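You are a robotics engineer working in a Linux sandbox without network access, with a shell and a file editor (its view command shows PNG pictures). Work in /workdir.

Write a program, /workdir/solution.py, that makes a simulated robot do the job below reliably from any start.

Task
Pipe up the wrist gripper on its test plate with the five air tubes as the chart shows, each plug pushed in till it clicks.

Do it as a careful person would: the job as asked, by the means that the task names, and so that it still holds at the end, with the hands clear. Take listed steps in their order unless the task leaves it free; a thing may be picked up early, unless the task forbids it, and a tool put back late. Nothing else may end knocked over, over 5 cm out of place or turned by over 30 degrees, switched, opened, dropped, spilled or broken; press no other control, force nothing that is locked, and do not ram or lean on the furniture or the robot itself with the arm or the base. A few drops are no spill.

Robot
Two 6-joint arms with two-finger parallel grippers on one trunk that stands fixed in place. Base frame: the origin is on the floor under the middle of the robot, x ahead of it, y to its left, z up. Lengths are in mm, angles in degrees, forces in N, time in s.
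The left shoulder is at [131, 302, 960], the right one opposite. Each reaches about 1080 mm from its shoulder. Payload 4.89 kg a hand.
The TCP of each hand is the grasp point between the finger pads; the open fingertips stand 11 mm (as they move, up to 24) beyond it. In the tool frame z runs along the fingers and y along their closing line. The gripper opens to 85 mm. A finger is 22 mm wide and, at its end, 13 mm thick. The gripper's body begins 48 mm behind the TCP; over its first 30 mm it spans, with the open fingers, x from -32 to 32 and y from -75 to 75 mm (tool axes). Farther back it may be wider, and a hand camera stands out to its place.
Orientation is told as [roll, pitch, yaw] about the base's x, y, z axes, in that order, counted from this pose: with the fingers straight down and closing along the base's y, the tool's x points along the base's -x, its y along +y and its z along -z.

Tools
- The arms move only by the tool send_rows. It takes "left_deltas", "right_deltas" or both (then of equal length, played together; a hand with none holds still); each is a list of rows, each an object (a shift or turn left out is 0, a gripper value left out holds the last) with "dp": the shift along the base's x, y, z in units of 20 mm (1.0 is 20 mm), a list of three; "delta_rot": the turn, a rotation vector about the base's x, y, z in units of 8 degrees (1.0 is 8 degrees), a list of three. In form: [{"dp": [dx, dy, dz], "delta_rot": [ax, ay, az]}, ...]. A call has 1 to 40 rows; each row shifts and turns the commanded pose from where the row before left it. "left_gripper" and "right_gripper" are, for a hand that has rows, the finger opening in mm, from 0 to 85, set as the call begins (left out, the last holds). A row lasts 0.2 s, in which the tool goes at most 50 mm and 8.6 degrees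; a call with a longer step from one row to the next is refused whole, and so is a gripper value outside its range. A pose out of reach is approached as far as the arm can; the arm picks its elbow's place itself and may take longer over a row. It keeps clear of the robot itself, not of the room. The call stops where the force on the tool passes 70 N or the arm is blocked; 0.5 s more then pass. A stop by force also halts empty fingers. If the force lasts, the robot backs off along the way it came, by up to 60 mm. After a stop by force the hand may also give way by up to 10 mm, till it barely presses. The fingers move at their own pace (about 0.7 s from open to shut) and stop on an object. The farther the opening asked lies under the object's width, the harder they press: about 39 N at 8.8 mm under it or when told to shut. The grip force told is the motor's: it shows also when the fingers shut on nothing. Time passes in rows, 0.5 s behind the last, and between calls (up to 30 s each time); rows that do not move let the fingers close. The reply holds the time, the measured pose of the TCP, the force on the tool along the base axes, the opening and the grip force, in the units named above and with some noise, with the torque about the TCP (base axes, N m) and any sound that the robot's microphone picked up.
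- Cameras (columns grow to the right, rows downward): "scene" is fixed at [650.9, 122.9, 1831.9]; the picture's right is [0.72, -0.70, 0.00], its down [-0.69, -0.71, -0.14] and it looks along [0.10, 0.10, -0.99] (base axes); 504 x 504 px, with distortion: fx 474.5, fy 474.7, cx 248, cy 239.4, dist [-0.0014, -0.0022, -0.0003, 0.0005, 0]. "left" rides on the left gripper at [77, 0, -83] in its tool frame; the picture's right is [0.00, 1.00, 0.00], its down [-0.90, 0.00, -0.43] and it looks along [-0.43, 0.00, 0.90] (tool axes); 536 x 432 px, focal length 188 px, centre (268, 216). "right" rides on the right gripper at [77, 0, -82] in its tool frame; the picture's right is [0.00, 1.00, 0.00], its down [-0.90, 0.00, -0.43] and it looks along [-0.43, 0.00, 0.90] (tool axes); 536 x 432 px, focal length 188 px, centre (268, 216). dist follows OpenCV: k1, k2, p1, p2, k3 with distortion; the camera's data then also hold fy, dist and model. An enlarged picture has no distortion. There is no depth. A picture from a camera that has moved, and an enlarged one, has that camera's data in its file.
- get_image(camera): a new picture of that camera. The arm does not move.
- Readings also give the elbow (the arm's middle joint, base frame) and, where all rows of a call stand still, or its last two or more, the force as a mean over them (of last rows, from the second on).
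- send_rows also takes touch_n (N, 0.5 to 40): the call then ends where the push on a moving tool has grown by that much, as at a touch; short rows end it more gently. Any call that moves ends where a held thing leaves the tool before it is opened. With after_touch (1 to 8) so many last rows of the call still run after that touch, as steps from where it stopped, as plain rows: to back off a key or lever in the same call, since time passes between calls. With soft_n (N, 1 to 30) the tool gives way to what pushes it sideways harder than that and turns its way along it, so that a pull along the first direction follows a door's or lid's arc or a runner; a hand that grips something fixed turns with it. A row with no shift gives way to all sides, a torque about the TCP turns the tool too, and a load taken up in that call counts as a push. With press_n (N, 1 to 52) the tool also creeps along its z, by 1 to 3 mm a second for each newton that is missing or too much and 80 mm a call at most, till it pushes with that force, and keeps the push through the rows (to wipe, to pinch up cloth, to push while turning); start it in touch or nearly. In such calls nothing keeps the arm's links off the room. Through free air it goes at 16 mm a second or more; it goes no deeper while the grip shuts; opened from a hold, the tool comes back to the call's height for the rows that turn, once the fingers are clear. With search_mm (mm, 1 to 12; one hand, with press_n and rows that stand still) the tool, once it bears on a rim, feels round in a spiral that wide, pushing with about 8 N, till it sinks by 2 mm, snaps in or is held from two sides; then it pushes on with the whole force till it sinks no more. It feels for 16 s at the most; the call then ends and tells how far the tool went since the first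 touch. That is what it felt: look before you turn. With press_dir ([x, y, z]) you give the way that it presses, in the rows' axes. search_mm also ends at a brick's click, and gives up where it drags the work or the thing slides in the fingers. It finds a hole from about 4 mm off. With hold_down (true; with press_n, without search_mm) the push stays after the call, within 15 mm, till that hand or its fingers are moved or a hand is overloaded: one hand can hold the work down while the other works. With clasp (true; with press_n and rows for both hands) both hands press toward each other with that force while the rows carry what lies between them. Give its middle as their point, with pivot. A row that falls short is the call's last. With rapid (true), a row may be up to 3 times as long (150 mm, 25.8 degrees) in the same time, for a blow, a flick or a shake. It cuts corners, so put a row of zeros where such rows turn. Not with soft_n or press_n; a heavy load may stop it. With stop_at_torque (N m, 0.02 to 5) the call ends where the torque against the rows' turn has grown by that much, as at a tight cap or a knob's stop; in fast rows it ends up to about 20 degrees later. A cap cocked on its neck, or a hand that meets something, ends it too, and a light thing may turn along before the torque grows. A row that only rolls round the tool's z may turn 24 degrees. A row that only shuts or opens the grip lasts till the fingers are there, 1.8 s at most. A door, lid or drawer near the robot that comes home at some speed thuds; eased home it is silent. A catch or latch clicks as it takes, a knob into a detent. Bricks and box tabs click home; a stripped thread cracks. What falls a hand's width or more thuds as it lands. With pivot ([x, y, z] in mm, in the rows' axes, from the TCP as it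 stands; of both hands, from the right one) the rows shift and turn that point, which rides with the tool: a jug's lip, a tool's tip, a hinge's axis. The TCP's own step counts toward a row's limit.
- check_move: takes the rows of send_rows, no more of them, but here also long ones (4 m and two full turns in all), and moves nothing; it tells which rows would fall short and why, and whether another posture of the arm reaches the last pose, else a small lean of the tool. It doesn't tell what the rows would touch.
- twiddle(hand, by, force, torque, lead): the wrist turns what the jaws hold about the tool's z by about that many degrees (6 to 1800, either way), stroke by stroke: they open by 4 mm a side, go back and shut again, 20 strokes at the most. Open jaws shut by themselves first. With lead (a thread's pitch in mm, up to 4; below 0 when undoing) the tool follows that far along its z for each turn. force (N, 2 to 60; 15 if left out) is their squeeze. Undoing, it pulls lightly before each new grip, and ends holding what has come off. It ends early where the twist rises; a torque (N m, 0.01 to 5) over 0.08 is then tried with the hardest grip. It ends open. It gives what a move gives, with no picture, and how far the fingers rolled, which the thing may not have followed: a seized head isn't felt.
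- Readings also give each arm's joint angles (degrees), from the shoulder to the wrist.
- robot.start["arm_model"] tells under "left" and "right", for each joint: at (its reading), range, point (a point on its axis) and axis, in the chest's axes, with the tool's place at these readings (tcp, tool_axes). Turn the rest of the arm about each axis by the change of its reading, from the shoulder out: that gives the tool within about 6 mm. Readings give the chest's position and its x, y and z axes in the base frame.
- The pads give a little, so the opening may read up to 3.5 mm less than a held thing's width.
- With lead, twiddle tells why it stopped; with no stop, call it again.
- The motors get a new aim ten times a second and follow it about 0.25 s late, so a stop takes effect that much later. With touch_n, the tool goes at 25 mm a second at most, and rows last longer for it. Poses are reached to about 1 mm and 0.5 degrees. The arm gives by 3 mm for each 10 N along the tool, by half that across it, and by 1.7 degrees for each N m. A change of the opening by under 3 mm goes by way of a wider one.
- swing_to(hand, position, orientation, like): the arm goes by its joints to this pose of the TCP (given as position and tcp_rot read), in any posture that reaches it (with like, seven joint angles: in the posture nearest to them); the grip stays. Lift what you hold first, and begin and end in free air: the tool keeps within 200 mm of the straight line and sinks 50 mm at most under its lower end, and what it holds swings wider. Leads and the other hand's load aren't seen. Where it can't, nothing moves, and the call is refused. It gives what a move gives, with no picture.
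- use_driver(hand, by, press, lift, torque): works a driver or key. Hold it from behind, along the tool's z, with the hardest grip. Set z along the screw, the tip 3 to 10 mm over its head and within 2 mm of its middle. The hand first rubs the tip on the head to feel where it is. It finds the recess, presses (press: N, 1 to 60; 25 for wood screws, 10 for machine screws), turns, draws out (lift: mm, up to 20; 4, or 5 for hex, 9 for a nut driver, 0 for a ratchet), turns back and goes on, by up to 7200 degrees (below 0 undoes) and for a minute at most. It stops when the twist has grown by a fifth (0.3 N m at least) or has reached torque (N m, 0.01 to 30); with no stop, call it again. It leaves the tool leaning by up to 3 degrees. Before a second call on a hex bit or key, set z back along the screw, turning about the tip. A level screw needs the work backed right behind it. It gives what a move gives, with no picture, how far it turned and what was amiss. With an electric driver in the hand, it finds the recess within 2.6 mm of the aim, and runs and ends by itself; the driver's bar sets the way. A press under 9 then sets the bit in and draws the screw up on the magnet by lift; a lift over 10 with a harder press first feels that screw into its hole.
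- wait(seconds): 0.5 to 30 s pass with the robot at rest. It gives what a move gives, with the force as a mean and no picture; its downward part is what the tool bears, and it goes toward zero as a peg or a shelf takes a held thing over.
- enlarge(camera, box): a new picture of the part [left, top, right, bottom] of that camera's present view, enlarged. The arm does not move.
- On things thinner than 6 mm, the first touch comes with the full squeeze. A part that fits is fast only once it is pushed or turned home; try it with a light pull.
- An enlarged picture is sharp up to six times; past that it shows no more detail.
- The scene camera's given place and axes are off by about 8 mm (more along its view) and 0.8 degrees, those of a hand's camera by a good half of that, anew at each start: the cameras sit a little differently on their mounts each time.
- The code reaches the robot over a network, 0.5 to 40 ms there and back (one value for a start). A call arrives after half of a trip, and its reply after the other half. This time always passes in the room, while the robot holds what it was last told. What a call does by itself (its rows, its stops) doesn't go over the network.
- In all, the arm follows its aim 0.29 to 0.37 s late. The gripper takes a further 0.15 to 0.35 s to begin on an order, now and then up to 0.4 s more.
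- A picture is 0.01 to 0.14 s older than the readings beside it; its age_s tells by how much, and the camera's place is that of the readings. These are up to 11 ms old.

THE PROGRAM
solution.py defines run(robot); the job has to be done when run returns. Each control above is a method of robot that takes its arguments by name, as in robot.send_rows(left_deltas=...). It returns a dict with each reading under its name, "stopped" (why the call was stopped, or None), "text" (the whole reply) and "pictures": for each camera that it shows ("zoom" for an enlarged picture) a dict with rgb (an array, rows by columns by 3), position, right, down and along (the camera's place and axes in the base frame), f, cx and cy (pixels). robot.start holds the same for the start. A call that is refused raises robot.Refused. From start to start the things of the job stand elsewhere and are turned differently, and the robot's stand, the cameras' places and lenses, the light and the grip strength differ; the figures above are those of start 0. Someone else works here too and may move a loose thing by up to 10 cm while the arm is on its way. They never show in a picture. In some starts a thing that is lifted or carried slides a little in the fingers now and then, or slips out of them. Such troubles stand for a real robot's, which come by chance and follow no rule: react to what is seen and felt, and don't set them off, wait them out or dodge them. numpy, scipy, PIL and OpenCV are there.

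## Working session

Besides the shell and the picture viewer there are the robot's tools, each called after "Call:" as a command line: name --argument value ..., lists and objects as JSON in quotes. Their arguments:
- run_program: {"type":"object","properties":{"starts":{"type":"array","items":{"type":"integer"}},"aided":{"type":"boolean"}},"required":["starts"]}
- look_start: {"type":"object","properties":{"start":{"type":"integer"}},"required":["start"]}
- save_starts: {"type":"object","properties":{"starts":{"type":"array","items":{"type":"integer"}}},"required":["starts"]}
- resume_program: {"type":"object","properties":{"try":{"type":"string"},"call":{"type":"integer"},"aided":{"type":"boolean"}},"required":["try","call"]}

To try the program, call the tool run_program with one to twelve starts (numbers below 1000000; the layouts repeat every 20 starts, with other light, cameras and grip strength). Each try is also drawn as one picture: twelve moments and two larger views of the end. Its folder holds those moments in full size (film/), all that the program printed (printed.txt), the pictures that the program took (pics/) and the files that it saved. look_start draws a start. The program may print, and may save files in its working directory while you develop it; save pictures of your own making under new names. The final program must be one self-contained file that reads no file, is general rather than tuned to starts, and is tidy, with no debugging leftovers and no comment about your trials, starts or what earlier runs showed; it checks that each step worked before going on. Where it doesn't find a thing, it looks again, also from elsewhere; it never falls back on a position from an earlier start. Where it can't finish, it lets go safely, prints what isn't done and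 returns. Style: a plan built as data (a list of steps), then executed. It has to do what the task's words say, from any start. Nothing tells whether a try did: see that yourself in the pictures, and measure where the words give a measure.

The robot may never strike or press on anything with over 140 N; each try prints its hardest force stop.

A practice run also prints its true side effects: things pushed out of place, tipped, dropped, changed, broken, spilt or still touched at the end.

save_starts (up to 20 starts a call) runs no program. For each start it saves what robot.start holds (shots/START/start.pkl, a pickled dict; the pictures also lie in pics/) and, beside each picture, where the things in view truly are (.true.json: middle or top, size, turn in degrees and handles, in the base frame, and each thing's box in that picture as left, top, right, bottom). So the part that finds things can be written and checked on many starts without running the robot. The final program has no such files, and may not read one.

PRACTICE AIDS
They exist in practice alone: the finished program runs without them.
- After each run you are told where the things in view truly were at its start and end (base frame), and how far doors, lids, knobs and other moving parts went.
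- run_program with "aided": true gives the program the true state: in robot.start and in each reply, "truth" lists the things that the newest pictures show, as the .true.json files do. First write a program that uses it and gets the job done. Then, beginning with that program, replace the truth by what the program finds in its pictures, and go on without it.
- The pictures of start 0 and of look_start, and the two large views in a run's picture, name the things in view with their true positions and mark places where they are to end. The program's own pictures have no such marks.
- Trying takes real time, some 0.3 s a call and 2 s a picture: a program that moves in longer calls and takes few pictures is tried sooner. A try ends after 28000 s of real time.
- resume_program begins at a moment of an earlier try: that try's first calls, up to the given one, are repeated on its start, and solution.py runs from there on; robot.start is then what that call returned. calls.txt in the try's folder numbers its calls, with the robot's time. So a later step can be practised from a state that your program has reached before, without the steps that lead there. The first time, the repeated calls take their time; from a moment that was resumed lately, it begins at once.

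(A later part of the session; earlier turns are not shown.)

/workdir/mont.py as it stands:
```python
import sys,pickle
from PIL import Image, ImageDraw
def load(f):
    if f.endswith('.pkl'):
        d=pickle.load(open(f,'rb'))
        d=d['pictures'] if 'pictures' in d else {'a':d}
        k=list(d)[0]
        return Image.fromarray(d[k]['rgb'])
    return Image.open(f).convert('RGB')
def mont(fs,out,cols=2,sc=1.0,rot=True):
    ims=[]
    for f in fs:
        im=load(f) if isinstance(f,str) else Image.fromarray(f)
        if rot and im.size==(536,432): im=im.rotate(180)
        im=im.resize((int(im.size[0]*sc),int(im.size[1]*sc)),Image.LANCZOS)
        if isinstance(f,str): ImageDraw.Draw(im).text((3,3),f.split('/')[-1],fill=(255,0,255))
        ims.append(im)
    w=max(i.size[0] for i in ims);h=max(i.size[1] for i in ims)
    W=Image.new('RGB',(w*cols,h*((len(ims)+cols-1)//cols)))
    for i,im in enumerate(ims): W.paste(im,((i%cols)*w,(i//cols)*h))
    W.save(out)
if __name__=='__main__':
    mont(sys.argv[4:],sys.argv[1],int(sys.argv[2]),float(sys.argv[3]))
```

View /workdir/runs/051_start411/film.png

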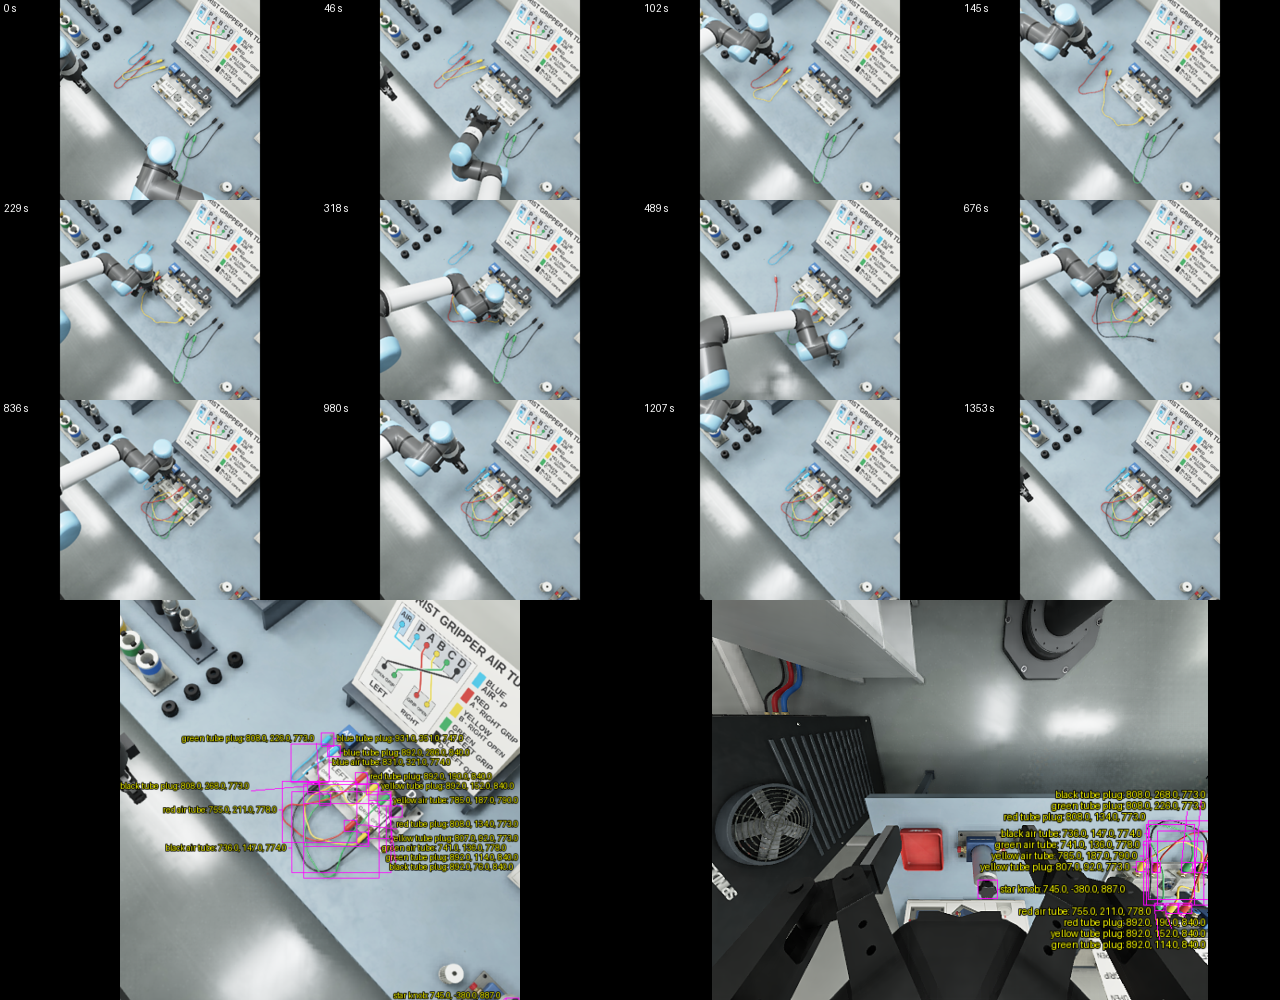

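```bash
cd /workdir && sed -n 740,1130p solution.py
```

```text
        bow = (1 - share) ** 2 * points[-1] + 2 * share * (1 - share) * (anchor - 110 * X) + share ** 2 * anchor
        points, frictions = np.r_[points, bow], np.r_[frictions, np.zeros(8), 1, 1]
    frictions[-3:] = np.maximum(frictions[-3:], PLUG_FRICTION)
    nodes = drawn(points @ (1, 1j, 0), frictions, indices // 2, shifts @ (1, 1j, 0), twists)[:, :len(course[::2])]
    return np.stack([nodes.real, nodes.imag, np.full(nodes.shape, BENCH + RADIUS)], -1)


# Camera poses for the surveys: heading, tilt, spin about the line of sight, distance.
SURVEYS = {
    'left': [(0, 35, 0, 330), (0, 40, 60, 260), (30, 40, 0, 240), (0, 58, 0, 260), (-30, 40, 0, 240),
             (0, 40, -60, 260), (0, 45, 0, 230), (0, 20, 0, 160), (0, 15, 0, 260)],
    'right': [(10, 45, 0, 300), (35, 40, 0, 250), (20, 45, 50, 290), (20, 58, 0, 250), (20, 45, -50, 290)],
}
# Places from which the left camera overlooks the bench; the first two show all of it, the third one faces the rig.
LOOKOUTS = np.array([(-135, 260, 320), (-135, -190, 320), (-190, 10, 330), (-110, 380, 360), (-170, -280, 380)], float)

FINGERTIP, FINGER_HALF_WIDTH = 23.6, 11.0
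OPENING, TUBE_OPENING = 20.0, 12.0
BARREL_WIDTHS, TUBE_WIDTHS = (11, 15.4), (0.8, 5.5)  # what the opening reads when the fingers hold one
LOW, HIGH = 0.8, 4.7  # the fingertips' clearance over a free bench, and over one on which tubes lie
LEANS = (0, 5, 10, 15)  # how far the hand may lean forward against a plug that it takes
LOOK_HEIGHT = 85.0
SHED_HEIGHT = 230.0  # no loop of tube that clings to a finger can follow it so high
DRAG_HEIGHT, OFF_RIG_HEIGHT, PART_HEIGHT, HOIST_HEIGHT = 15.0, 65.0, 170.0, 285.0  # how far a pinched tube is lifted
STAND_OFF, FREE_DEPTH = 8.0, 6.5  # a stem waits so far before a bore, and goes so far into it without force
OVERDRIVE = 8.0  # so far beyond a stop the hand is sent, to push on it with some 25 N
SEATED, LATCHED = 1.8, 3.5  # the gap up to which a plug is right home, and up to which its catch still holds it


def box_points(low, high):
    return grid(*[np.linspace(a, b, int((b - a) / 9) + 2) for a, b in zip(low, high)]).reshape(-1, 3)


def hand_bulk(opening):
    """Points that fill the hand, in tool axes: fingers, knuckles, links, body, connector and camera."""
    finger, knuckle, link = opening / 2 + np.array([13, 33, 63])
    return np.concatenate([box_points(*box) for box in (
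        ((-11, -finger, -13), (11, finger, FINGERTIP)), ((-13, -knuckle, -36), (13, knuckle, -13)),
        ((-14, -link, -95), (14, link, -36)), ((-38, -40, -160), (38, 40, -50)), ((-57, -25, -120), (-35, 25, -85)),
        ((62, -22, -117), (97, 22, -84)))])


HANDS = {opening: hand_bulk(opening) for opening in (OPENING, TUBE_OPENING)}


def floor_under(point, yaw, opening):
    """The height of the bench under the fingertips, or of the gripper's top if they come down on that."""
    corner = np.array([FINGER_HALF_WIDTH, opening / 2 + 13, 0])
    tips = point * (1, 1, 0) + box_points(-corner, corner) @ turn(0, 0, yaw).T
    parts = [RIG[name] for name in ('gripper', 'jaws', 'flange')]
    return max([BENCH] + [high[2] for low, high in parts if within(tips, [(low, high)], 3).any()])


@dataclass
class Sighting:
    score: float
    plugs: list
    view: View


@dataclass
class Grasp:
    arm: Arm
    position: np.ndarray
    axes: np.ndarray
    lean: float
    slack: float  # how much higher the fingers would still take hold


@dataclass
class Pull:
    """A way to move a loose tube: pinch it at point, lift it, take it to goal and turn it by twist."""
    cost: float
    colour: str
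    point: np.ndarray
    goal: np.ndarray
    yaw: float
    twist: float
    plug: Plug  # where its plug should then lie
    lift: np.ndarray
    lead: np.ndarray  # from where, against the goal, the hand comes down


class Space:
    """The room that the rig and the other tubes leave for moving a tube. Its methods rate moves by costs."""

    def __init__(self, view, others, hanging, obstacles):
        self.room, self.hanging, self.obstacles = room_map(view, others), room_map(view, hanging), obstacles

    def nearness(self, points, margin):
        return ramp(self.room(points), margin, 0).mean(-1)

    def sweeping(self, starts, ends, low=True):
        """For going straight from starts to ends. Only what goes low meets the tubes that lie loose."""
        tracks = np.linspace(starts, ends, 14, axis=1)
        return np.linalg.norm(ends - starts, axis=-1) * (
            3 * low * self.nearness(tracks, 16) + 8 * ramp(self.hanging(tracks), 20, 0).mean(-1)
            + 2 * within(tracks, self.obstacles, 8).mean(-1))

    def lying(self, courses, side):
        """For coming to lie along these courses. A tube that waits for its turn is to keep well to a side (1 or -1)."""
        barrels = courses[:, 1]
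        tubes = (600 * self.nearness(courses, 30) + 250 * self.nearness(courses[:, :4], 45)
                 + 120 * ramp(self.room(courses).min(-1), 20, 8))
        fixtures = 30 * within(courses, self.obstacles + BEYOND, 8).sum(-1) + 120 * within(barrels, self.obstacles, 45)
        overhang = 2 * np.maximum(-270 - courses[..., 0].min(-1), 0) + 0.3 * np.abs(barrels[:, 0] + 20)
        in_the_way = 3 * np.maximum(260 - side * courses[..., 1], 0).mean(-1) + 40 * within(courses, [LANE], 25).sum(-1)
        return tubes + fixtures + overhang + abs(side) * in_the_way


def count_near(point, others, distance):
    return sum(np.linalg.norm((point - other)[:2]) < distance for other in others)


def is_short(colour):
    """Whether a tube can be lifted right off the bench."""
    return TUBE_LENGTHS[colour] < 1.5 * HOIST_HEIGHT


def leashes(colour, indices):
    """How far from its plugged-in end a tube may be taken by these points of its free course."""
    return 0.9 * (TUBE_LENGTHS[colour] - PACE * (indices - PLUG_POINTS))


def tube_yaws(course):
    return bearing(np.gradient(course, axis=0))


def bending(course):
    """By how much a course turns to the left in all."""
    return wrap(np.diff(tube_yaws(course))).sum()


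def tangling(course, after):
    """The cost of pulls after which a loose tube's two legs lie too close, or would have passed through each other."""
    gaps = np.linalg.norm(after[:, :6, None] - after[:, None, -7:], axis=-1)
    states = np.r_[course[None, ::2], after]
    sides = np.cross(states[:, 0] - states[:, 2], states[:, -2] - states[:, 1])[:, 2]
    crossed = sides[1:] * sides[0] < 0
    return 8 * np.maximum(42 - gaps[:, 1].min(-1), 0) + 10 * np.maximum(15 - gaps.min((1, 2)), 0) + 300 * crossed


def list_pulls(colour, course, indices, goals, twists, after, costs, lifts, leads):
    yaws = wrap(tube_yaws(course), 180)
    plugs = [Plug(points[0], bearing(points[0] - points[2])) for points in after]
    return [Pull(cost, colour, course[i], goal, yaws[i], twist, plug, lift, lead)
            for cost, i, goal, twist, plug, lift, lead in zip(costs, indices, goals, twists, plugs, lifts, leads)
            if np.isfinite(cost) and within(plug.front, [HANDY_AREA])]


class Job:
    def __init__(self, robot):
        self.robot, self.frame = robot, Frame()
        self.left, self.right = (Arm(robot, name, self.frame) for name in ('left', 'right'))
        self.arms = [self.left]  # those whose cameras are calibrated
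        self.entered = {}  # port: the colour of the plug that sticks in it
        self.clicked = set()
        self.last_seen = {}  # colour: place
        self.pinched = []  # places at which tubes have been pulled
        self.mouth = np.zeros(3)  # of the present step's port
        self.leans = LEANS  # those with which the hand reaches it
        self.random = np.random.default_rng(0)

    # Getting one's bearings

    def wide_pictures(self):
        """One picture of the bench after another, first from the scene camera and then from the left hand."""
        yield self.robot.start['pictures']['scene']
        self.left.park()
        yield self.robot.get_image(camera='scene')['pictures']['scene']
        for side in (150, 0, 300, -150):
            self.left.travel(*self.frame.from_base(self.left.chest + (720, side, 190), DOWN), rest=2)
            yield self.robot.get_image(camera='left')['pictures']['left']

    def locate_rig(self):
        self.right.park()
        for picture in self.wide_pictures():
            try:
                self.frame.origin, self.frame.axes = spot_rig(picture)
                self.left.mount = np.zeros(6)
                return survey(self.left, SURVEYS['left'], rig_too=True)
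            except Trouble as trouble:
                print(f'Looking for the rig: {trouble}.')
        raise Trouble('the rig was not found')

    def calibrate_right(self):
        self.left.park()
        try:
            survey(self.right, SURVEYS['right'], rig_too=False)
            self.arms.append(self.right)
        except Trouble as trouble:
            print(f'Going on with one hand: {trouble}.')
        self.right.park()

    def ports_of(self, colour):
        return [port for port, other in self.entered.items() if other == colour]

    def loose_ends(self, colour):
        return 2 - len(self.ports_of(colour))

    def plugged_boxes(self, colour=None):
        return [(PORTS[port] - (32, 7, 7), PORTS[port] + (0, 7, 7))
                for port in (self.ports_of(colour) if colour else self.entered)]

    def is_clear(self, position, axes, opening=OPENING):
        obstacles = [*RIG.values(), *BEYOND, *self.plugged_boxes()]
        return not within(position + HANDS[opening] @ axes.T, obstacles, 3.0).any()

    # Finding plugs

    def overlook(self, lookout, middle=None):
        axes = attitude(tilt=8)
        self.left.travel(lookout - axes @ Arm.CAMERA_PLACE, axes, rest=1, grip=85)
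        return self.left.look(np.array([lookout[0] + 120, lookout[1] if middle is None else middle, BENCH]), 1.5)

    def loose_plugs(self, view, colour):
        fingers = [(view.position + (70, low, -110), view.position + (110, low + 45, -20)) for low in (-80, 35)]
        screens = [*RIG.values(), *BEYOND, *self.plugged_boxes(colour), *fingers]
        plugs = spot_plugs([view], colour, (0, view.position[1]), (240, 330), [BENCH + RADIUS], screens)
        return [plug for plug in plugs if len(trace_tube(view, colour, plug.at(-31), plug.yaw + 180)) > 4]

    def plugs_on_rig(self, view, colour):
        """The rough poses of plugs that have fallen onto the gripper."""
        level, doubt = RIG['gripper'][1][2] + RADIUS, 0.3 * (colour == 'black')  # the rig has black parts of its own
        return [replace(plug, score=plug.score - doubt)
                for plug in spot_plugs([view], colour, (40, 0), (55, 150), [level], self.plugged_boxes(colour))]

    def sight(self, colour, lookout, phantoms):
        """The likeliest loose plugs of a colour, as seen from a lookout. Each phantom counts against its place."""
        view = self.overlook(lookout)
        plugs = self.loose_plugs(view, colour)
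        if (lookout == LOOKOUTS[2]).all():
            plugs += self.plugs_on_rig(view, colour)
        ranks = [(plug.score - 0.2 * count_near(plug.front, phantoms, 15), plug) for plug in plugs]
        ranks = sorted((rank for rank in ranks if rank[0] > 0.5), key=lambda rank: -rank[0])
        return Sighting(ranks[0][0] if ranks else 0, [plug for _, plug in ranks[:self.loose_ends(colour)]], view)

    def search(self, colour, phantoms):
        """Overlooks the bench from one place after another until a tube shows, and then from right above it."""
        side, best = self.last_seen.get(colour, LOOKOUTS[0])[1], Sighting(-1, [], None)
        for count, lookout in enumerate([*sorted(LOOKOUTS[:2], key=lambda place: abs(place[1] - side)), *LOOKOUTS[2:]]):
            best = max(best, self.sight(colour, lookout, phantoms), key=lambda sighting: sighting.score)
            if best.score > (0.9, 0.8, 0.5)[min(count, 2)]:
                self.last_seen[colour] = best.plugs[0].front
                above = np.clip(best.plugs[0].at(-100), LOOKOUTS[1], LOOKOUTS[0])
                if abs(above[1] - best.view.position[1]) > 150:
                    return max(self.sight(colour, above, phantoms), best, key=lambda sighting: sighting.score > 0)
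                break
        return best

    def close_views(self, plug, axes):
        """Two views of a plug from close above it, the second from where the hand goes down."""
        arm, above = self.left, plug.at(HOLD) + (0, 0, LOOK_HEIGHT + 18)
        aside = sorted((above + 100 * side * axes[:, 1] + (0, 0, 25) for side in (1, -1)),
                       key=lambda place: abs(abs(place[1]) - 250))
        aside = [place for place in aside if self.is_clear(place, axes) and arm.reaches(place, axes)]
        arm.travel(aside[0] if aside else above + axes @ (70, 0, -30), axes, rest=1, grip=OPENING)
        first = arm.look(plug.at(HOLD), 2.5)
        arm.move(above, rest=1)
        return [first, arm.look(plug.at(HOLD), 2.5)]

    def measure(self, views, plug, colour):
        """The exact pose of the plug that was spotted, or None if there is none."""
        level = plug.front[2]
        heights = np.arange(max(level - 18, BENCH + RADIUS), level + 43, 6)
        guesses = spot_plugs(views, colour, plug.at(HOLD)[:2], (55, 55), heights, self.plugged_boxes(colour))
        for guess in sorted(guesses, key=lambda guess: np.linalg.norm(guess.front - plug.front)):
            fits = [fit_plug(start, views, colour) for start in (guess, Plug(guess.at(-27), wrap(guess.yaw + 180)))]
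            fitted, match = max(fits, key=lambda fit: fit[1] + 0.1 * fit[0].axes[:, 0] @ plug.axes[:, 0])
            sighted = views[-1].onto(fitted.at(HOLD), level)
            if (match > 0.5 and np.linalg.norm(sighted - plug.at(HOLD)) < 45 and abs(fitted.pitch) < 45
                    and heights[0] - 5 < fitted.at(HOLD)[2] < level + 53):
                if fitted.at(HOLD)[2] < BENCH + RADIUS + 1 and abs(fitted.pitch) < 8:
                    middle = views[-1].onto(fitted.at(HOLD), BENCH + RADIUS)
                    return Plug(middle - HOLD * heading(fitted.yaw), fitted.yaw)
                sunk = max(BENCH + RADIUS - min(fitted.front[2], fitted.at(-25)[2]), 0)
                return replace(fitted, front=views[-1].onto(fitted.front, fitted.front[2] + sunk))
        return None

    # Taking hold

    def gets_at(self, arm, position, axes, opening):
        spare = 3 * Z * within(position, [ON_RIG], (0, 0, -30))  # the fingertips may touch the gripper's top
        return self.is_clear(position + spare, axes, opening) and arm.reaches(position + LOOK_HEIGHT * Z, axes)

    def barrel_grasp(self, plug, clearance=LOW):
        """The most upright way for the left hand to take a plug by its barrel, or None."""
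        floor = floor_under(plug.at(HOLD), plug.yaw, OPENING)
        for lean in self.leans:
            tilt = np.radians(plug.pitch + lean)
            axes = attitude(plug.yaw, plug.pitch + lean)
            room = max(plug.at(HOLD)[2], BENCH + RADIUS) - floor - clearance - FINGER_HALF_WIDTH * abs(np.sin(tilt))
            depth = min(room / np.cos(tilt), 6.1)  # how far the fingertips reach past the plug's axis
            position = plug.at(HOLD) + (depth - FINGERTIP) * axes[:, 2]
            if depth > 0.5 and self.gets_at(self.left, position, axes, OPENING):
                return Grasp(self.left, position, axes, lean, depth - 1.3)
        return None

    def tube_grasp(self, arm, point, yaw):
        """A way to pinch a tube, or None."""
        floor = floor_under(point, yaw, TUBE_OPENING)
        if point[2] < floor - 3:
            return None
        for lean, depth in ((0, 26), (0, 10), (7, 10)):
            axes = attitude(yaw, lean)
            height = max(floor + 0.5 + 0.12 * lean, point[2] - depth)
            position = np.r_[point[:2], height] - FINGERTIP * axes[:, 2]
            if self.gets_at(arm, position, axes, TUBE_OPENING):
                return Grasp(arm, position, axes, lean, max(point[2], floor + TUBE_RADIUS) - height)
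        return None

    def take(self, grasp, opening, widths):
        """Goes down by feel, shuts the fingers, and checks by their gap that they hold the right thing."""
        arm, hover = grasp.arm, grasp.position + 18 * Z
        if not arm.move(hover + 30 * Z, grasp.axes, grip=opening):
            raise Trouble('the hand does not reach it')
        arm.move(hover, step=15, rest=1)
        arm.settle_at(hover, 1.0)
        arm.nudge(-16.5 * Z, step=5, rest=2, touch_n=8)
        for _ in range(4):
            error = grasp.position - arm.pose[0]
            if arm.force[2] > 4 or abs(error[2]) < 0.4:
                break
            arm.nudge(np.clip(error, -2, 2), rest=2)
        if arm.pose[0][2] - grasp.position[2] > max(grasp.slack, 0.6):
            raise Trouble('the fingers met something on the way down')
        if arm.force[2] > 4:
            arm.nudge((0.3 * arm.force[2] + 0.4) * Z)
        if not widths[0] < arm.grip(0) < widths[1]:
            raise Trouble(f'the fingers shut to {arm.width} mm')

    @staticmethod
    def let_go(arm, opening=OPENING, height=CLEAR_HEIGHT):
        if arm.width < opening - 2:
            arm.grip(opening)
        if arm.aim[0][2] < height:
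            arm.move([*arm.aim[0][:2], height], step=25)

    def pick(self, spotted, colour):
        """Takes a plug by its barrel and gives its pose, or None if a closer look shows no plug there."""
        views = self.close_views(spotted, self.barrel_grasp(spotted).axes)
        plug = self.measure(views, spotted, colour)
        if plug:
            crowding = clutter(views, plug.at(HOLD), plug.yaw, (-12, 13), (10, 28), np.min)
            grasp = (crowding > 0.025 and self.barrel_grasp(plug, HIGH)) or self.barrel_grasp(plug)
            if not grasp or crowding > 0.225:
                raise Trouble('the hand does not get at the plug')
            self.take(grasp, OPENING, BARREL_WIDTHS)
        return plug

    # Freeing plugs that can't be taken where they lie

    def free_course(self, colour, plugs, view):
        """The course of a tube from the tip of a loose plug on, as far as it is free to move, or None."""
        ports, length = self.ports_of(colour), int(TUBE_LENGTHS[colour] / PACE)
        legs = [trace_tube(view, colour, plug.at(-31), plug.yaw + 180) for plug in plugs]
        legs = [leg for leg, plug in zip(legs, plugs) if len(leg) > (4 if plug.score > 0.8 else 9 if ports else length)]
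        if ports and not legs:  # the loose end doesn't show, so the tube is followed from its port
            course = trace_tube(view, colour, PORTS[ports[0]] - 40 * X, 180.0)
            legs = [course[-3::-1]] if len(course) > 0.75 * length else []
        if ports or len(legs) == 2:  # each leg ends at the bend, unless it has to make up for the other one
            legs = [leg[:max(length // 2 - 1, 0 if ports else length - 5 - len(other))]
                    for leg, other in zip(legs, legs[::-1])]
        legs = [np.r_[leg[0] + np.arange(PLUG_POINTS, 0, -1)[:, None] * (leg[0] - leg[2]) / 2, leg] for leg in legs]
        return np.concatenate([leg[::way] for leg, way in zip(legs, (1, -1))]) if legs else None

    def covering_tubes(self, colour, course, view):
        """The free courses of the loose tubes that lie on top of this one. Lifting it would take them along."""
        exposed = course[3:PLUG_POINTS + 17] if self.ports_of(colour) else course[3:-3]
        gaps = interruptions(view, colour, exposed)
        if len(exposed) < PLUG_POINTS + 14:  # it was lost from sight early
            gaps = np.r_[gaps, course[-1:]]
        others = [other for other in other_colours(colour)
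                  if self.loose_ends(other) and (room_map(view, [other])(gaps) < 7).any()]
        courses = self.courses_of(others, view)
        return {other: theirs for other, theirs in courses.items() if cdist(theirs, gaps).min() < 30}

    def hooked_tubes(self, colour, course, view):
        """The free courses of this tube and of another one, if two of their ends lie crossed, plug beside plug."""
        def ends(of, points):
            return (points[:16], points[:-17:-1])[:self.loose_ends(of)]

        for other, theirs in self.courses_of(filter(self.loose_ends, other_colours(colour)), view).items():
            gaps = [cdist(one, another) for one in ends(colour, course) for another in ends(other, theirs)]
            if any(gap[2, 2] < 42 and gap.min() < 7 for gap in gaps):
                return {colour: course, other: theirs}
        return {}

    def courses_of(self, colours, view):
        """The free courses of those of these tubes that show clearly, by colour."""
        courses = {}
```

```bash
cd /workdir && sed -n 1130,1625p solution.py
```

```text
        courses = {}
        for colour in colours:
            plugs = [plug for plug in self.loose_plugs(view, colour) if plug.score > 0.8][:self.loose_ends(colour)]
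            if plugs and plugs[0].score > 0.85:
                self.last_seen[colour] = plugs[0].front
                courses[colour] = self.free_course(colour, plugs, view)
        return courses

    def pinch_costs(self, course, views, anchored):
        """The cost of pinching a tube at each point of its course."""
        yaws, costs = wrap(tube_yaws(course), 180), np.full(len(course), np.inf)
        for i in range(PLUG_POINTS + 2, len(course) - (1 if anchored else PLUG_POINTS + 2), 2):
            if any(self.tube_grasp(arm, course[i], yaws[i]) for arm in self.arms):
                share = clutter(views, course[i], yaws[i], (-14, 15), (6, 21), np.mean)
                costs[i] = 1500 * share + 200 * ramp(share, 0.01, 0.05) + 150 * count_near(course[i], self.pinched, 20)
        return costs

    def slides(self, colour, course, pinch_costs, space, side, lift):
        """Draws ways to slide a tube over the bench, and rates the likelier ones by where it would come to lie."""
        anchors, contact = [PORTS[port] - 30 * X for port in self.ports_of(colour)], DRAG_HEIGHT / lift
        indices = self.random.integers(len(course), size=20000)
        ways, distances, twists = self.random.uniform((-180, 30, -50), (180, 220, 50), (len(indices), 3)).T
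        goals = course[indices] + distances[:, None] * heading(ways)
        pushed = (heading(ways) @ course.T).max(1) - (heading(ways) * course[indices]).sum(1)
        costs = (pinch_costs[indices] + contact * space.sweeping(course[indices], goals)
                 + 0.8 * np.maximum(pushed - 50, 0))
        costs[~within(goals, [WORK_AREA])] = np.inf
        for anchor in anchors:
            costs[np.linalg.norm(goals - anchor, axis=1) > leashes(colour, indices)] = np.inf
        chosen = np.argsort(costs + self.random.uniform(0, 150, len(costs)))[:min(900, np.isfinite(costs).sum())]
        if not len(chosen):
            return []
        indices, goals, twists = indices[chosen], goals[chosen], twists[chosen]
        after = after_pulls(course, anchors, indices, goals - course[indices], twists)
        costs = (costs[chosen] + 0.1 * distances[chosen] + 0.3 * np.abs(twists)
                 + contact * space.sweeping(course[[2]], after[:, 1]) + space.lying(after, side))
        if not anchors:
            costs += space.sweeping(course[[-2]], after[:, -1]) + tangling(course, after)
        return list_pulls(colour, course, indices, goals, twists, after, costs, 0 * goals + lift * Z, 0 * goals)

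    def partings(self, colour, course, pinch_costs, space, side):
        """Draws ways to lift a plugged-in tube so high that its free end hangs down and sheds a tube that is hooked
        on, and rates them by where that end would come to lie."""
        indices = self.random.integers(11, 25, 8000).clip(max=len(course) - 1)
        shifts = self.random.uniform((-150, -150, 0), (150, 150, 0), (len(indices), 3))
        goals, twists = course[indices] + shifts, self.random.uniform(-50, 50, len(indices))
        ahead = heading(tube_yaws(course)[indices] + 180 + twists)
        leads, lifts = 50 * ahead, 0 * goals + PART_HEIGHT * Z  # the hanging plug lands first and stays there
        after = np.linspace(goals + PACE * indices[:, None] * ahead, goals, 9, axis=1)
        whole = np.concatenate([after, np.linspace(goals, course[-1], 16, axis=1)], 1)
        pinch_costs = pinch_costs + np.abs(PACE * np.arange(len(course)) - 140) + 600 * ramp(space.room(course), 16, 4)
        costs = (pinch_costs[indices] + 0.2 * np.linalg.norm(shifts, axis=1) + 0.6 * np.abs(twists)
                 + space.lying(after, side) + 300 * ramp(space.room(whole).min(1), 25, 8))
        anchor, leash = PORTS[self.ports_of(colour)[0]] - 30 * X, leashes(colour, indices)
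        for place in (course[indices], goals + leads):
            costs[(np.linalg.norm(place + lifts - anchor, axis=1) > leash) | ~within(place, [WORK_AREA])] = np.inf
        return list_pulls(colour, course, indices, goals, twists, after, costs, lifts, leads)

    def hoists(self, colour, course, pinch_costs, space, view):
        """Draws ways to lift a short tube over the others and to lay it down on the far left, and rates them.

        They rank before slides, in which it is apt to hook into a longer tube's bend. It is to hang from one end:
        hung from its bend, it would come down with its legs crossed. A leg that runs under another tube goes up
        first, since its plug would turn that one over if it came last.
        """
        ends, gaps = [0, len(course) - 1], interruptions(view, colour, course[3:-3])
        bend, under = course[cdist(course, course[ends]).min(1).argmax()], gaps[space.room(gaps) < 7]
        ahead = bearing(course[ends].mean(0) - bend)
        if len(under):
            ends = [min(ends, key=lambda end: abs(end - np.median(cdist(under, course).argmin(1))))]
        from_end = PACE * np.abs(np.arange(len(course))[:, None] - ends).min(1)
        indices = self.random.choice(np.flatnonzero(np.isfinite(pinch_costs)), 8000)
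        xs, ys, twists = self.random.uniform((-120, 260, -30), (100, 450, 30), (len(indices), 3)).T
        slants = self.random.choice([0, 45, 90], len(indices))  # high up, the arm doesn't reach so far
        course = np.maximum(course, (-np.inf, -np.inf, BENCH + RADIUS - 0.5))  # a plug holds its tube off the bench
        goals, lifts = np.c_[xs, ys, course[indices, 2]], HOIST_HEIGHT * Z - slants[:, None] * X
        to_other_leg = np.sign((bend - course[indices]) @ heading(ahead + 90))[:, None] * heading(ahead + twists + 90)
        leads = 80 * heading(ahead + twists) + 45 * to_other_leg  # the hanging plug lands first and stays there
        landings = np.linspace(goals + leads / 2, goals + 140 * heading(ahead + twists), 6, axis=1)
        after = np.array([goal + (course[::2] - course[i]) @ turn(0, 0, twist).T
                          for i, goal, twist in zip(indices, goals, twists)])
        costs = ((pinch_costs + 10 * from_end - 1200)[indices] + 2 * slants + 0.6 * np.abs(twists)
                 + space.sweeping(course[indices], goals, low=False) + space.lying(after, 1)
                 + 300 * space.nearness(landings, 30) + 1000 * within(goals + leads, BEYOND, 35)
                 + 3 * np.maximum(410 - after[..., 1].mean(1), 0))
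        return list_pulls(colour, course, indices, goals, twists, after, costs, lifts, leads)

    def pulls(self, colour, course, views, waiting, parting):
        """Rated ways to take a tube to a free place."""
        others, anchored = other_colours(colour), bool(self.ports_of(colour))
        hanging = [other for other in others if self.ports_of(other)]
        space = Space(views[0], others, hanging, [RIG['plate'], *self.plugged_boxes()])
        pinch_costs = self.pinch_costs(course, views, anchored)
        if not np.isfinite(pinch_costs).any():
            return []
        if within(course[:PLUG_POINTS + 8], [ON_RIG]).any():
            return [pull for side in (1, -1)
                    for pull in self.slides(colour, course, pinch_costs, space, side, OFF_RIG_HEIGHT)]
        side = np.sign(course[[0, -1], 1].sum()) if waiting else 0
        if parting:
            return self.partings(colour, course, pinch_costs, space, side)
        pulls = self.slides(colour, course, pinch_costs, space, side, DRAG_HEIGHT)
        if waiting and is_short(colour) and not anchored:
            pulls += self.hoists(colour, course, pinch_costs, space, views[0])
        return pulls

    def can_pull(self, grasp, pull):
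        shift = (pull.goal + pull.lead - pull.point - pull.lift) * (1, 1, 0)
        way = [(grasp.position + pull.lift + share * shift, turn(0, 0, share * pull.twist) @ grasp.axes)
               for share in (0, 0.25, 0.5, 0.75, 1)]
        return (all(self.is_clear(*pose, TUBE_OPENING) for pose in way[1:])
                and self.is_clear(way[-1][0] - pull.lead - (pull.lift[2] - DRAG_HEIGHT) * Z, way[-1][1], TUBE_OPENING)
                and grasp.arm.reaches(*way[0]) and grasp.arm.reaches(*way[-1])
                and grasp.arm.reaches(pull.goal + CLEAR_HEIGHT * Z, way[-1][1]))

    def choose_pull(self, pulls, wanted):
        """The first of the pulls that a hand can make, and its grasp."""
        for pull in pulls:
            if pull.colour != wanted or self.barrel_grasp(pull.plug):
                grasps = filter(None, [self.tube_grasp(arm, pull.point, pull.yaw) for arm in self.arms])
                for grasp in sorted(grasps, key=lambda grasp: grasp.lean):
                    if self.can_pull(grasp, pull):
                        return pull, grasp
        return None, None

    def make_pull(self, pull, grasp):
        arm, axes = grasp.arm, turn(0, 0, pull.twist) @ grasp.axes
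        arm.travel(grasp.position + LOOK_HEIGHT * Z, grasp.axes, rest=1, grip=TUBE_OPENING)
        found = fit_tube(arm.look(pull.point, 2.5), pull.colour, pull.point, pull.yaw)
        grasp = found and self.tube_grasp(arm, *found)
        if not grasp:
            raise Trouble('the tube is no longer there')
        self.take(grasp, TUBE_OPENING, TUBE_WIDTHS)
        floor = arm.aim[0][2] + 4
        lifted = arm.nudge(pull.lift, step=5, touch_n=6)
        start = arm.aim[0]
        if lifted and arm.move(np.r_[(pull.goal + pull.lead)[:2], start[2]], axes, step=15, touch_n=10):
            arm.move(np.r_[pull.goal[:2], floor], step=10, touch_n=5)
        else:  # the tube has come taut, or the fingers have caught one that is plugged in
            self.pinched += [pull.point] * 4
            arm.nudge(0.3 * (start - arm.aim[0]), step=15)
            arm.move(np.r_[arm.aim[0][:2], floor], step=10, touch_n=5)
        self.last_seen[pull.colour] = pull.plug.front

    def drag(self, wanted, courses, view, surcharge=lambda pull: 0, parting=False):
        """Pinches one of these tubes and takes it to a free place. Tells whether it found a way."""
        middle = np.concatenate(list(courses.values()))[:, 1].mean()
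        views = [view, self.overlook(view.position - np.copysign(130, view.position[1]) * Y, middle)]
        pulls = [pull for colour, course in courses.items()
                 for pull in self.pulls(colour, raise_course(course, views, colour), views, colour != wanted, parting)]
        pull, grasp = self.choose_pull(sorted(pulls, key=lambda pull: pull.cost + surcharge(pull)), wanted)
        if not pull:
            return False
        self.pinched.append(pull.point)
        if grasp.arm is self.right:
            self.left.park()
        try:
            self.make_pull(pull, grasp)
        finally:
            self.let_go(grasp.arm, TUBE_OPENING, SHED_HEIGHT if self.entered else CLEAR_HEIGHT)
            if grasp.arm is self.right:
                self.right.park()
        return True

    def clear_lane(self, wanted, view):
        """Pulls a tube aside that would be buried under those that go in before it. Tells whether it did."""
        def is_in_lane(colour, course):
            if is_short(colour):
                return within(course, [LANE], 30).any()
            return within(course[[2, -2][:self.loose_ends(colour)]], [LANE]).any()

        courses = self.courses_of([other for other in other_colours(wanted) if self.loose_ends(other)], view)
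        courses = {colour: course for colour, course in courses.items()
                   if len(course) > 7 * self.loose_ends(colour) + 6 and is_in_lane(colour, course)}
        return bool(courses) and self.drag(wanted, courses, view)

    def make_room(self, wanted):
        for _ in range(3):
            try:
                if not self.clear_lane(wanted, self.overlook(LOOKOUTS[1], LOOKOUTS[1][1] + 40)):
                    return
            except Trouble as trouble:
                print(f'Clearing the bench in front of the rig: {trouble}.')

    def inner_first(self, colour, plugs, view):
        """Of a tube's two loose plugs the one next to the port is to go in first: the other then trails outside.

        The way that the tube bends tells which leg is the left one, since the legs may lie crossed.
        """
        if len(plugs) < 2:
            return plugs
        first, second = plugs
        legs = [trace_tube(view, colour, plug.at(-31), plug.yaw + 180) for plug in plugs]
        side = np.diff([bending(leg[:int(0.75 * TUBE_LENGTHS[colour] / PACE)]) for leg in legs])[0]
        if abs(side) < 120:
            side = (second.front - first.front) @ first.axes[:, 1]
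        return plugs if side * ((first.front + second.front) / 2 - self.mouth)[1] > 0 else plugs[::-1]

    def takeable(self, plugs, tried, choosy):
        """Those of a tube's loose plugs that the hand should get at where they lie."""
        if choosy and len(plugs) == 2:
            plugs = plugs[:1] if np.linalg.norm(plugs[0].at(HOLD) - plugs[1].at(HOLD)) > 25 else []
        return [plug for plug in plugs if self.barrel_grasp(plug) and not count_near(plug.front, tried, 20)]

    def untangle(self, colour, plugs, view, stuck, choosy):
        """Makes a pull if a tube is stuck where it lies, or if another one covers it. Tells whether it did."""
        def surcharge(pull):  # it is best to lift the upper tube off, close to the crossing
            if pull.colour == colour:
                return 0 if stuck else 150
            crossing = course[cdist(course, covering[pull.colour]).min(1).argmin()]
            return 1.5 * max(np.linalg.norm(pull.point - crossing) - 60, 0)

        course = self.free_course(colour, plugs, view)
        if course is None:
            return False
        covering = self.covering_tubes(colour, course, view) if choosy else {}
        hooked = self.hooked_tubes(colour, course, view) if covering or stuck else {}
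        plugged = {other: theirs for other, theirs in hooked.items() if self.ports_of(other)}
        if plugged and self.drag(colour, plugged, view, parting=True):
            return True
        covering = {other: theirs for other, theirs in covering.items() if other not in hooked}  # they slide as one
        return bool(covering or stuck) and self.drag(colour, {colour: course, **covering}, view, surcharge)

    def fetch(self, colour):
        """Ends with a plug of this colour in the left hand, and gives its pose as it was taken."""
        tried, phantoms = [], []  # places at which no plug could be taken, and at which there was none
        for attempt in range(14):
            sighting, choosy = self.search(colour, phantoms), attempt < 5
            plugs = self.inner_first(colour, sighting.plugs, sighting.view)
            options = self.takeable(plugs, tried, choosy)
            try:
                if attempt < 3 and self.clear_lane(colour, sighting.view):
                    tried = []
                elif self.untangle(colour, options or plugs, sighting.view, not options, choosy):
                    tried = []
                elif options := options or self.takeable(plugs, tried, False):
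                    tried.append(options[0].front)
                    plug = self.pick(options[0], colour)
                    if plug:
                        return plug
                    phantoms.append(options[0].front)
                elif plugs:
                    tried, phantoms = [], phantoms + [plug.front for plug in plugs]
                else:
                    break
            except Trouble as trouble:
                print(f'Taking the {colour} tube: {trouble}.')
                self.let_go(self.left)
        raise Trouble(f'no {colour} plug could be taken')

    # Plugging in

    def carry(self, position, axes=None, step=25, **options):
        arrived = self.left.move(position, axes, step=step, **options)
        if self.left.width < 10:
            raise Trouble('the plug slipped out of the fingers')
        if not arrived:
            raise Trouble('the hand was stopped on its way')

    @staticmethod
    def hand_pose(held, tip):
        """The hand's pose that lays a held plug level along the ports, its stem's tip at a point."""
        return tip - turn(0, held.pitch, 0) @ held.at(STEM_LENGTH), attitude(tilt=-held.pitch)

    def cruising_height(self, port):
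        """The height at which the hand takes a plug over the tubes that are in, to a port."""
        return max(PORTS[other][2] for other in (port, *self.entered)) + 43

    def stretch(self):
        """Lets a short tube hang from the held plug and lays it out again. That opens its bend, so that the other
        plug will stay out on the bench and not swing in against the rig."""
        self.carry(self.left.aim[0] + 45 * Z, step=15)
        for place in ((40, 330, 260), (40, 330, 170), (-20, 330, 90), (-20, 290, 20)):
            self.carry(place, DOWN, step=20, rest=2)

    def bring(self, held, port):
        """Carries a plug to the front of a port. It comes in from the side, so that the other end lags behind."""
        position, axes = self.hand_pose(held, PORTS[port] - STAND_OFF * X)
        here, height = self.left.pose[0], self.cruising_height(port)
        corner = np.array([position[0] - 12, here[1], height])
        back = min(here[0], 25) if within(here, [ON_RIG]) else here[0]  # out from under the manifold's ports
        self.carry((back, here[1], max(height, here[2] + 45)), step=15)
        if self.left.reaches(corner + 20 * X, axes):
            self.carry(corner, axes)
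        self.carry((corner[0], position[1], height), axes)
        self.carry(position + 25 * Z, step=15)
        self.carry(position, step=5, touch_n=12)

    def hold_view(self, held):
        """A close view of the plug between the fingers, in the hand's axes: forward, left, up."""
        arm = self.left
        view = arm.look(arm.pose[0] + arm.pose[1] @ DOWN @ held.at(-6), 6)
        view.position, view.axes = arm.camera(np.zeros(3), DOWN)
        return view

    @staticmethod
    def check_hold(view, held, colour):
        """Measures how the plug sits between the fingers now."""
        fitted, match = fit_held(held, view, colour)
        if match < 0.55 or not -24 < fitted.pitch < 14:
            raise Trouble('the plug has slid too far in the fingers')
        shift = (fitted.at(STEM_LENGTH) - held.at(STEM_LENGTH)) * (1, 0, 1)
        sight = unit((held.at(STEM_LENGTH) - view.position) * (1, 0, 1))
        across = shift - (shift @ sight) * sight  # one view tells little about depth
        if np.linalg.norm(across) < 1.2 and np.linalg.norm(shift) < 4 and abs(fitted.pitch - held.pitch) < 3.5:
            return Plug(held.front + across, 0.0, held.pitch)
        return Plug(fitted.front * (1, 0, 1), 0.0, fitted.pitch)

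    def shake_off(self, position, axes, side, duck):
        """Gets a tube on this side of the stem out of the way, by ducking under it or by brushing it aside."""
        brush = [(0, 0, 35), (0, -45 * side, 35), (0, -45 * side, -4), (0, 0, -4)]
        if duck or not self.is_clear(position + brush[2], axes):
            brush = [(-40, 0, 0), (-40, 0, -8), (0, 0, -8)]
        for offset in brush:
            self.carry(position + offset, axes, step=8, touch_n=12)

    def line_up(self, held, colour, port):
        """Holds the plug before a port, with no tube caught under its stem. Gives its pose between the fingers."""
        snags = 0
        for _ in range(5):
            view = self.hold_view(held)
            held, before = self.check_hold(view, held, colour), held
            position, axes = self.hand_pose(held, PORTS[port] - STAND_OFF * X)
            if not self.left.reaches(position + (STAND_OFF + 25) * X, axes):
                raise Trouble('the plug has turned too far in the fingers')
            side = snagged_side(view, held, colour)
            if side and snags < 3:
                self.shake_off(position, axes, side, duck=snags == 1)
                snags += 1
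            elif np.linalg.norm(held.at(STEM_LENGTH) - before.at(STEM_LENGTH)) < 3:
                break
            self.carry(position, axes, step=5)
        return held

    def enter(self, held, colour, port):
        """Puts the plug's stem into a port and pushes it in."""
        arm = self.left
        for attempt in range(3):
            held = self.line_up(held, colour, port)
            position, axes = self.hand_pose(held, PORTS[port])
            self.carry(position - 4 * X, axes, step=5, rest=1)
            arm.settle_at(position - 4 * X, (1.0, 0.4, 0.4))
            if attempt:  # it missed before, so now it feels for the bore
                arm.nudge(0 * X, rest=4, press_n=4, press_dir=list(self.frame.axes[:, 0]), search_mm=5)
                arm.move(arm.aim[0] + (arm.aim[1] - axes) @ DOWN @ held.at(STEM_LENGTH), axes, rest=2)
                inside = (arm.pose[0] - position)[0] > 1.5
            else:
                inside = arm.nudge((4 + FREE_DEPTH) * X, step=1, rest=2, touch_n=7)
            if inside and arm.force[0] > -9:
                self.push(port, position[0] + STEM_LENGTH + OVERDRIVE)
                if port in self.clicked or (arm.pose[0] - position)[0] > 9:
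                    return
            self.carry(arm.aim[0] + (position[0] - STAND_OFF - arm.aim[0][0]) * X, step=3)
            self.carry(position - STAND_OFF * X, axes)
        raise Trouble('the stem did not find the bore')

    def push(self, port, depth):
        """Pushes along the port till the hand is sent to depth, listens for the click, and eases off."""
        arm, clicks = self.left, self.left.clicks
        arm.nudge((depth - arm.pose[0][0]) * X, step=2, rest=2)
        arm.nudge((0.15 * arm.force[0] - 0.5) * X, step=3)
        if arm.clicks > clicks:
            self.clicked.add(port)

    def lay_down(self, port, side):
        """Lays what the left hand holds on the bench beside the rig."""
        arm, axes = self.left, attitude(50 * side)
        spot, height = np.array([-60, 200 * side, BENCH + FINGERTIP + 3]), self.cruising_height(port)
        arm.move((arm.aim[0][0] - 5, arm.aim[0][1], max(height, arm.aim[0][2])), step=10)
        arm.move((*spot[:2], height), axes, step=25)
        arm.move(spot + 25 * Z, step=25)
        arm.move(spot, step=5, touch_n=5)

    def seat_gaps(self, ports):
        """How far the barrels in these ports stand off their mouths; None for one that doesn't show."""
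        middle = np.mean([PORTS[port] for port in ports], 0) - 15 * X
        views = []
        for side in (1, -1):
            self.left.travel(middle + (-10, 50 * side, 120), DOWN, rest=1, grip=85)
            views.append(self.left.look(middle, 2.5 if len(ports) == 1 else 1.5))
        gaps = {}
        for port in ports:
            fits = [fit_plug(Plug(PORTS[port] - gap * X, 0.0), views, self.entered[port]) for gap in (0, 8)]
            plug, match = max(fits, key=lambda fit: fit[1])
            offset = PORTS[port] - plug.front
            gaps[port] = offset[0] if match > 0.35 and np.linalg.norm(offset[1:]) < 4 else None
        return gaps

    def press(self, port, gap):
        """Takes a fresh grip on a plug that stands off its port's mouth by gap, and pushes it home."""
        arm, home = self.left, PORTS[port] + (HOLD, 0, FINGERTIP - 6)
        arm.travel(home + (-gap, 0, 50), DOWN, grip=OPENING)
        self.take(Grasp(arm, home - gap * X, DOWN, 0, 3), OPENING, BARREL_WIDTHS)
        self.push(port, home[0] + OVERDRIVE + 2)
        self.let_go(arm)

    def press_home(self, port):
        """Finishes a plug that sticks in its port without having clicked."""
        gap = self.seat_gaps([port])[port]
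        if gap is None or gap > STEM_LENGTH:
            del self.entered[port]
            raise Trouble('the plug is not in its port')
        self.press(port, gap)
        if port not in self.clicked:
            gap = self.seat_gaps([port])[port]
            if gap is None or gap > SEATED:
                raise Trouble('the plug did not click')
            self.clicked.add(port)

    def connect(self, colour, port):
        if port not in self.entered:
            self.mouth = PORTS[port]
            self.leans = [lean for lean in LEANS if self.left.reaches(self.mouth + (13, 0, 18), attitude(tilt=lean))]
            plug = self.fetch(colour)
            position, axes = self.left.pose
            forward, _, up = (axes @ DOWN).T @ plug.axes[:, 0]
            held = Plug((axes @ DOWN).T @ (plug.front - position) * (1, 0, 1), 0.0, np.degrees(np.arctan2(up, forward)))
            try:
                if is_short(colour) and not self.ports_of(colour):
                    self.stretch()
                self.bring(held, port)
                self.enter(held, colour, port)
            except Exception:
                if self.left.width > 1.5:
                    self.lay_down(port, np.sign(plug.front[1]))
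                raise
            self.entered[port] = colour
            self.let_go(self.left)
        if port not in self.clicked:
            self.press_home(port)

    def inspect(self):
        """Looks over all plugs, strikes off those that have come loose, and gives the gaps of those that a tug has
        drawn back in their catches. Tubes may hide a plug; it is then suspect only if one was heard to pop out."""
        def is_off(gap, limit):
            return self.left.pops + self.right.pops > 0 if gap is None else gap > limit

        drawn_back = {}
        for height in sorted({PORTS[port][2] for port in self.clicked}):
            gaps = self.seat_gaps([port for port in PORTS if port in self.clicked and PORTS[port][2] == height])
            for port in [port for port, gap in gaps.items() if is_off(gap, SEATED)]:
                gap = self.seat_gaps([port])[port]
                if is_off(gap, LATCHED):
                    self.clicked.remove(port)
                elif is_off(gap, SEATED):
                    drawn_back[port] = gap
        return drawn_back

    # The whole job

    def missing(self, connections):
        return [(colour, port) for colour, port in connections if port not in self.clicked]

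    def attempt(self, what, action, *arguments):
        """Tells whether an action worked out. If not, it says why and gets the hand clear."""
        try:
            action(*arguments)
        except Exception as trouble:
            print(f'{what}: {trouble}.')
            self.let_go(self.left)
            return False
        return True

    def plug_in(self, connections):
        """Makes the connections in order; one that fails is tried again after the others."""
        for _ in range(3):
            failed = set()
            for colour, port in self.missing(connections):
                what = f'The {colour} tube to {port}'
                if colour not in failed and not self.attempt(what, self.connect, colour, port):
                    failed.add(colour)

    def make_good(self, connections):
        """Checks the finished work, and puts right what is amiss."""
        drawn_back = self.inspect()
        for _ in range(2):
            if drawn_back or self.missing(connections):
                for port, gap in drawn_back.items():
                    self.attempt(f'Pushing the plug in {port} home again', self.press, port, gap)
                self.plug_in(connections)
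                drawn_back = self.inspect()

    def withdraw(self):
        for arm in (self.right, self.left):
            self.let_go(arm)
            arm.park()


def run(robot):
    job = Job(robot)
    for name, *arguments in PLAN:
        if not job.attempt(f'Stopping at {name}', getattr(job, name), *arguments):
            break
    job.withdraw()
    for colour, port in job.missing(CONNECTIONS):
        print(f'Not done: the {colour} tube to {port}.')
```

```bash
cd /workdir && head -5 runs/051_start411/calls.txt; awk 'NR>=470 && NR<=640' runs/051_start411/calls.txt | cut -c1-110 | awk '{printf "%s\n",$0}' | grep -n -i -E "enlarge|swing" | head -70 | cut -c1-100; GAP=4 YMIN=100 python3 ov.py 051/411:440-700
```

```text
1 2.7 s send_rows
2 9.3 s send_rows
3 9.4 s enlarge
4 13.4 s send_rows
5 13.4 s enlarge
1:470 792.0 s enlarge
3:472 793.5 s enlarge
22:491 825.3 s enlarge
34:503 845.5 s enlarge
36:505 848.2 s enlarge
38:507 851.1 s enlarge
40:509 854.1 s enlarge
42:511 856.7 s enlarge
44:513 858.6 s enlarge
46:515 862.6 s enlarge
48:517 864.6 s enlarge
50:519 866.5 s enlarge
52:521 868.3 s enlarge
54:523 871.4 s enlarge
56:525 873.4 s enlarge
58:527 876.2 s enlarge
60:529 878.2 s enlarge
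62:531 879.9 s enlarge
64:533 881.5 s enlarge
66:535 884.5 s enlarge
68:537 886.5 s enlarge
70:539 889.3 s enlarge
72:541 893.4 s enlarge
74:543 896.4 s enlarge
76:545 898.3 s enlarge
78:547 900.0 s enlarge
80:549 902.0 s enlarge
82:551 905.0 s enlarge
84:553 907.0 s enlarge
86:555 908.8 s enlarge
88:557 910.7 s enlarge
90:559 913.7 s enlarge
92:561 915.7 s enlarge
94:563 917.6 s enlarge
96:565 919.5 s enlarge
98:567 922.6 s enlarge
100:569 924.6 s enlarge
102:571 927.4 s enlarge
104:573 929.4 s enlarge
106:575 931.1 s enlarge
108:577 932.9 s enlarge
110:579 935.9 s enlarge
112:581 937.9 s enlarge
114:583 940.7 s enlarge
116:585 944.8 s enlarge
118:587 947.9 s enlarge
120:589 949.8 s enlarge
122:591 951.5 s enlarge
124:593 953.6 s enlarge
126:595 956.6 s enlarge
128:597 959.2 s enlarge
130:599 961.2 s enlarge
132:601 964.2 s enlarge
134:603 966.2 s enlarge
136:605 968.1 s enlarge
138:607 970.0 s enlarge
140:609 973.0 s enlarge
142:611 975.0 s enlarge
144:613 977.8 s enlarge
146:615 979.8 s enlarge
148:617 981.5 s enlarge
150:619 983.2 s enlarge
152:621 986.3 s enlarge
154:623 988.3 s enlarge
156:625 991.1 s enlarge
158:627 995.1 s enlarge
160:629 998.1 s enlarge
163:632 1001.2 s enlarge
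167:636 1004.5 s enlarge
170:639 1008.2 s enlarge
32
```

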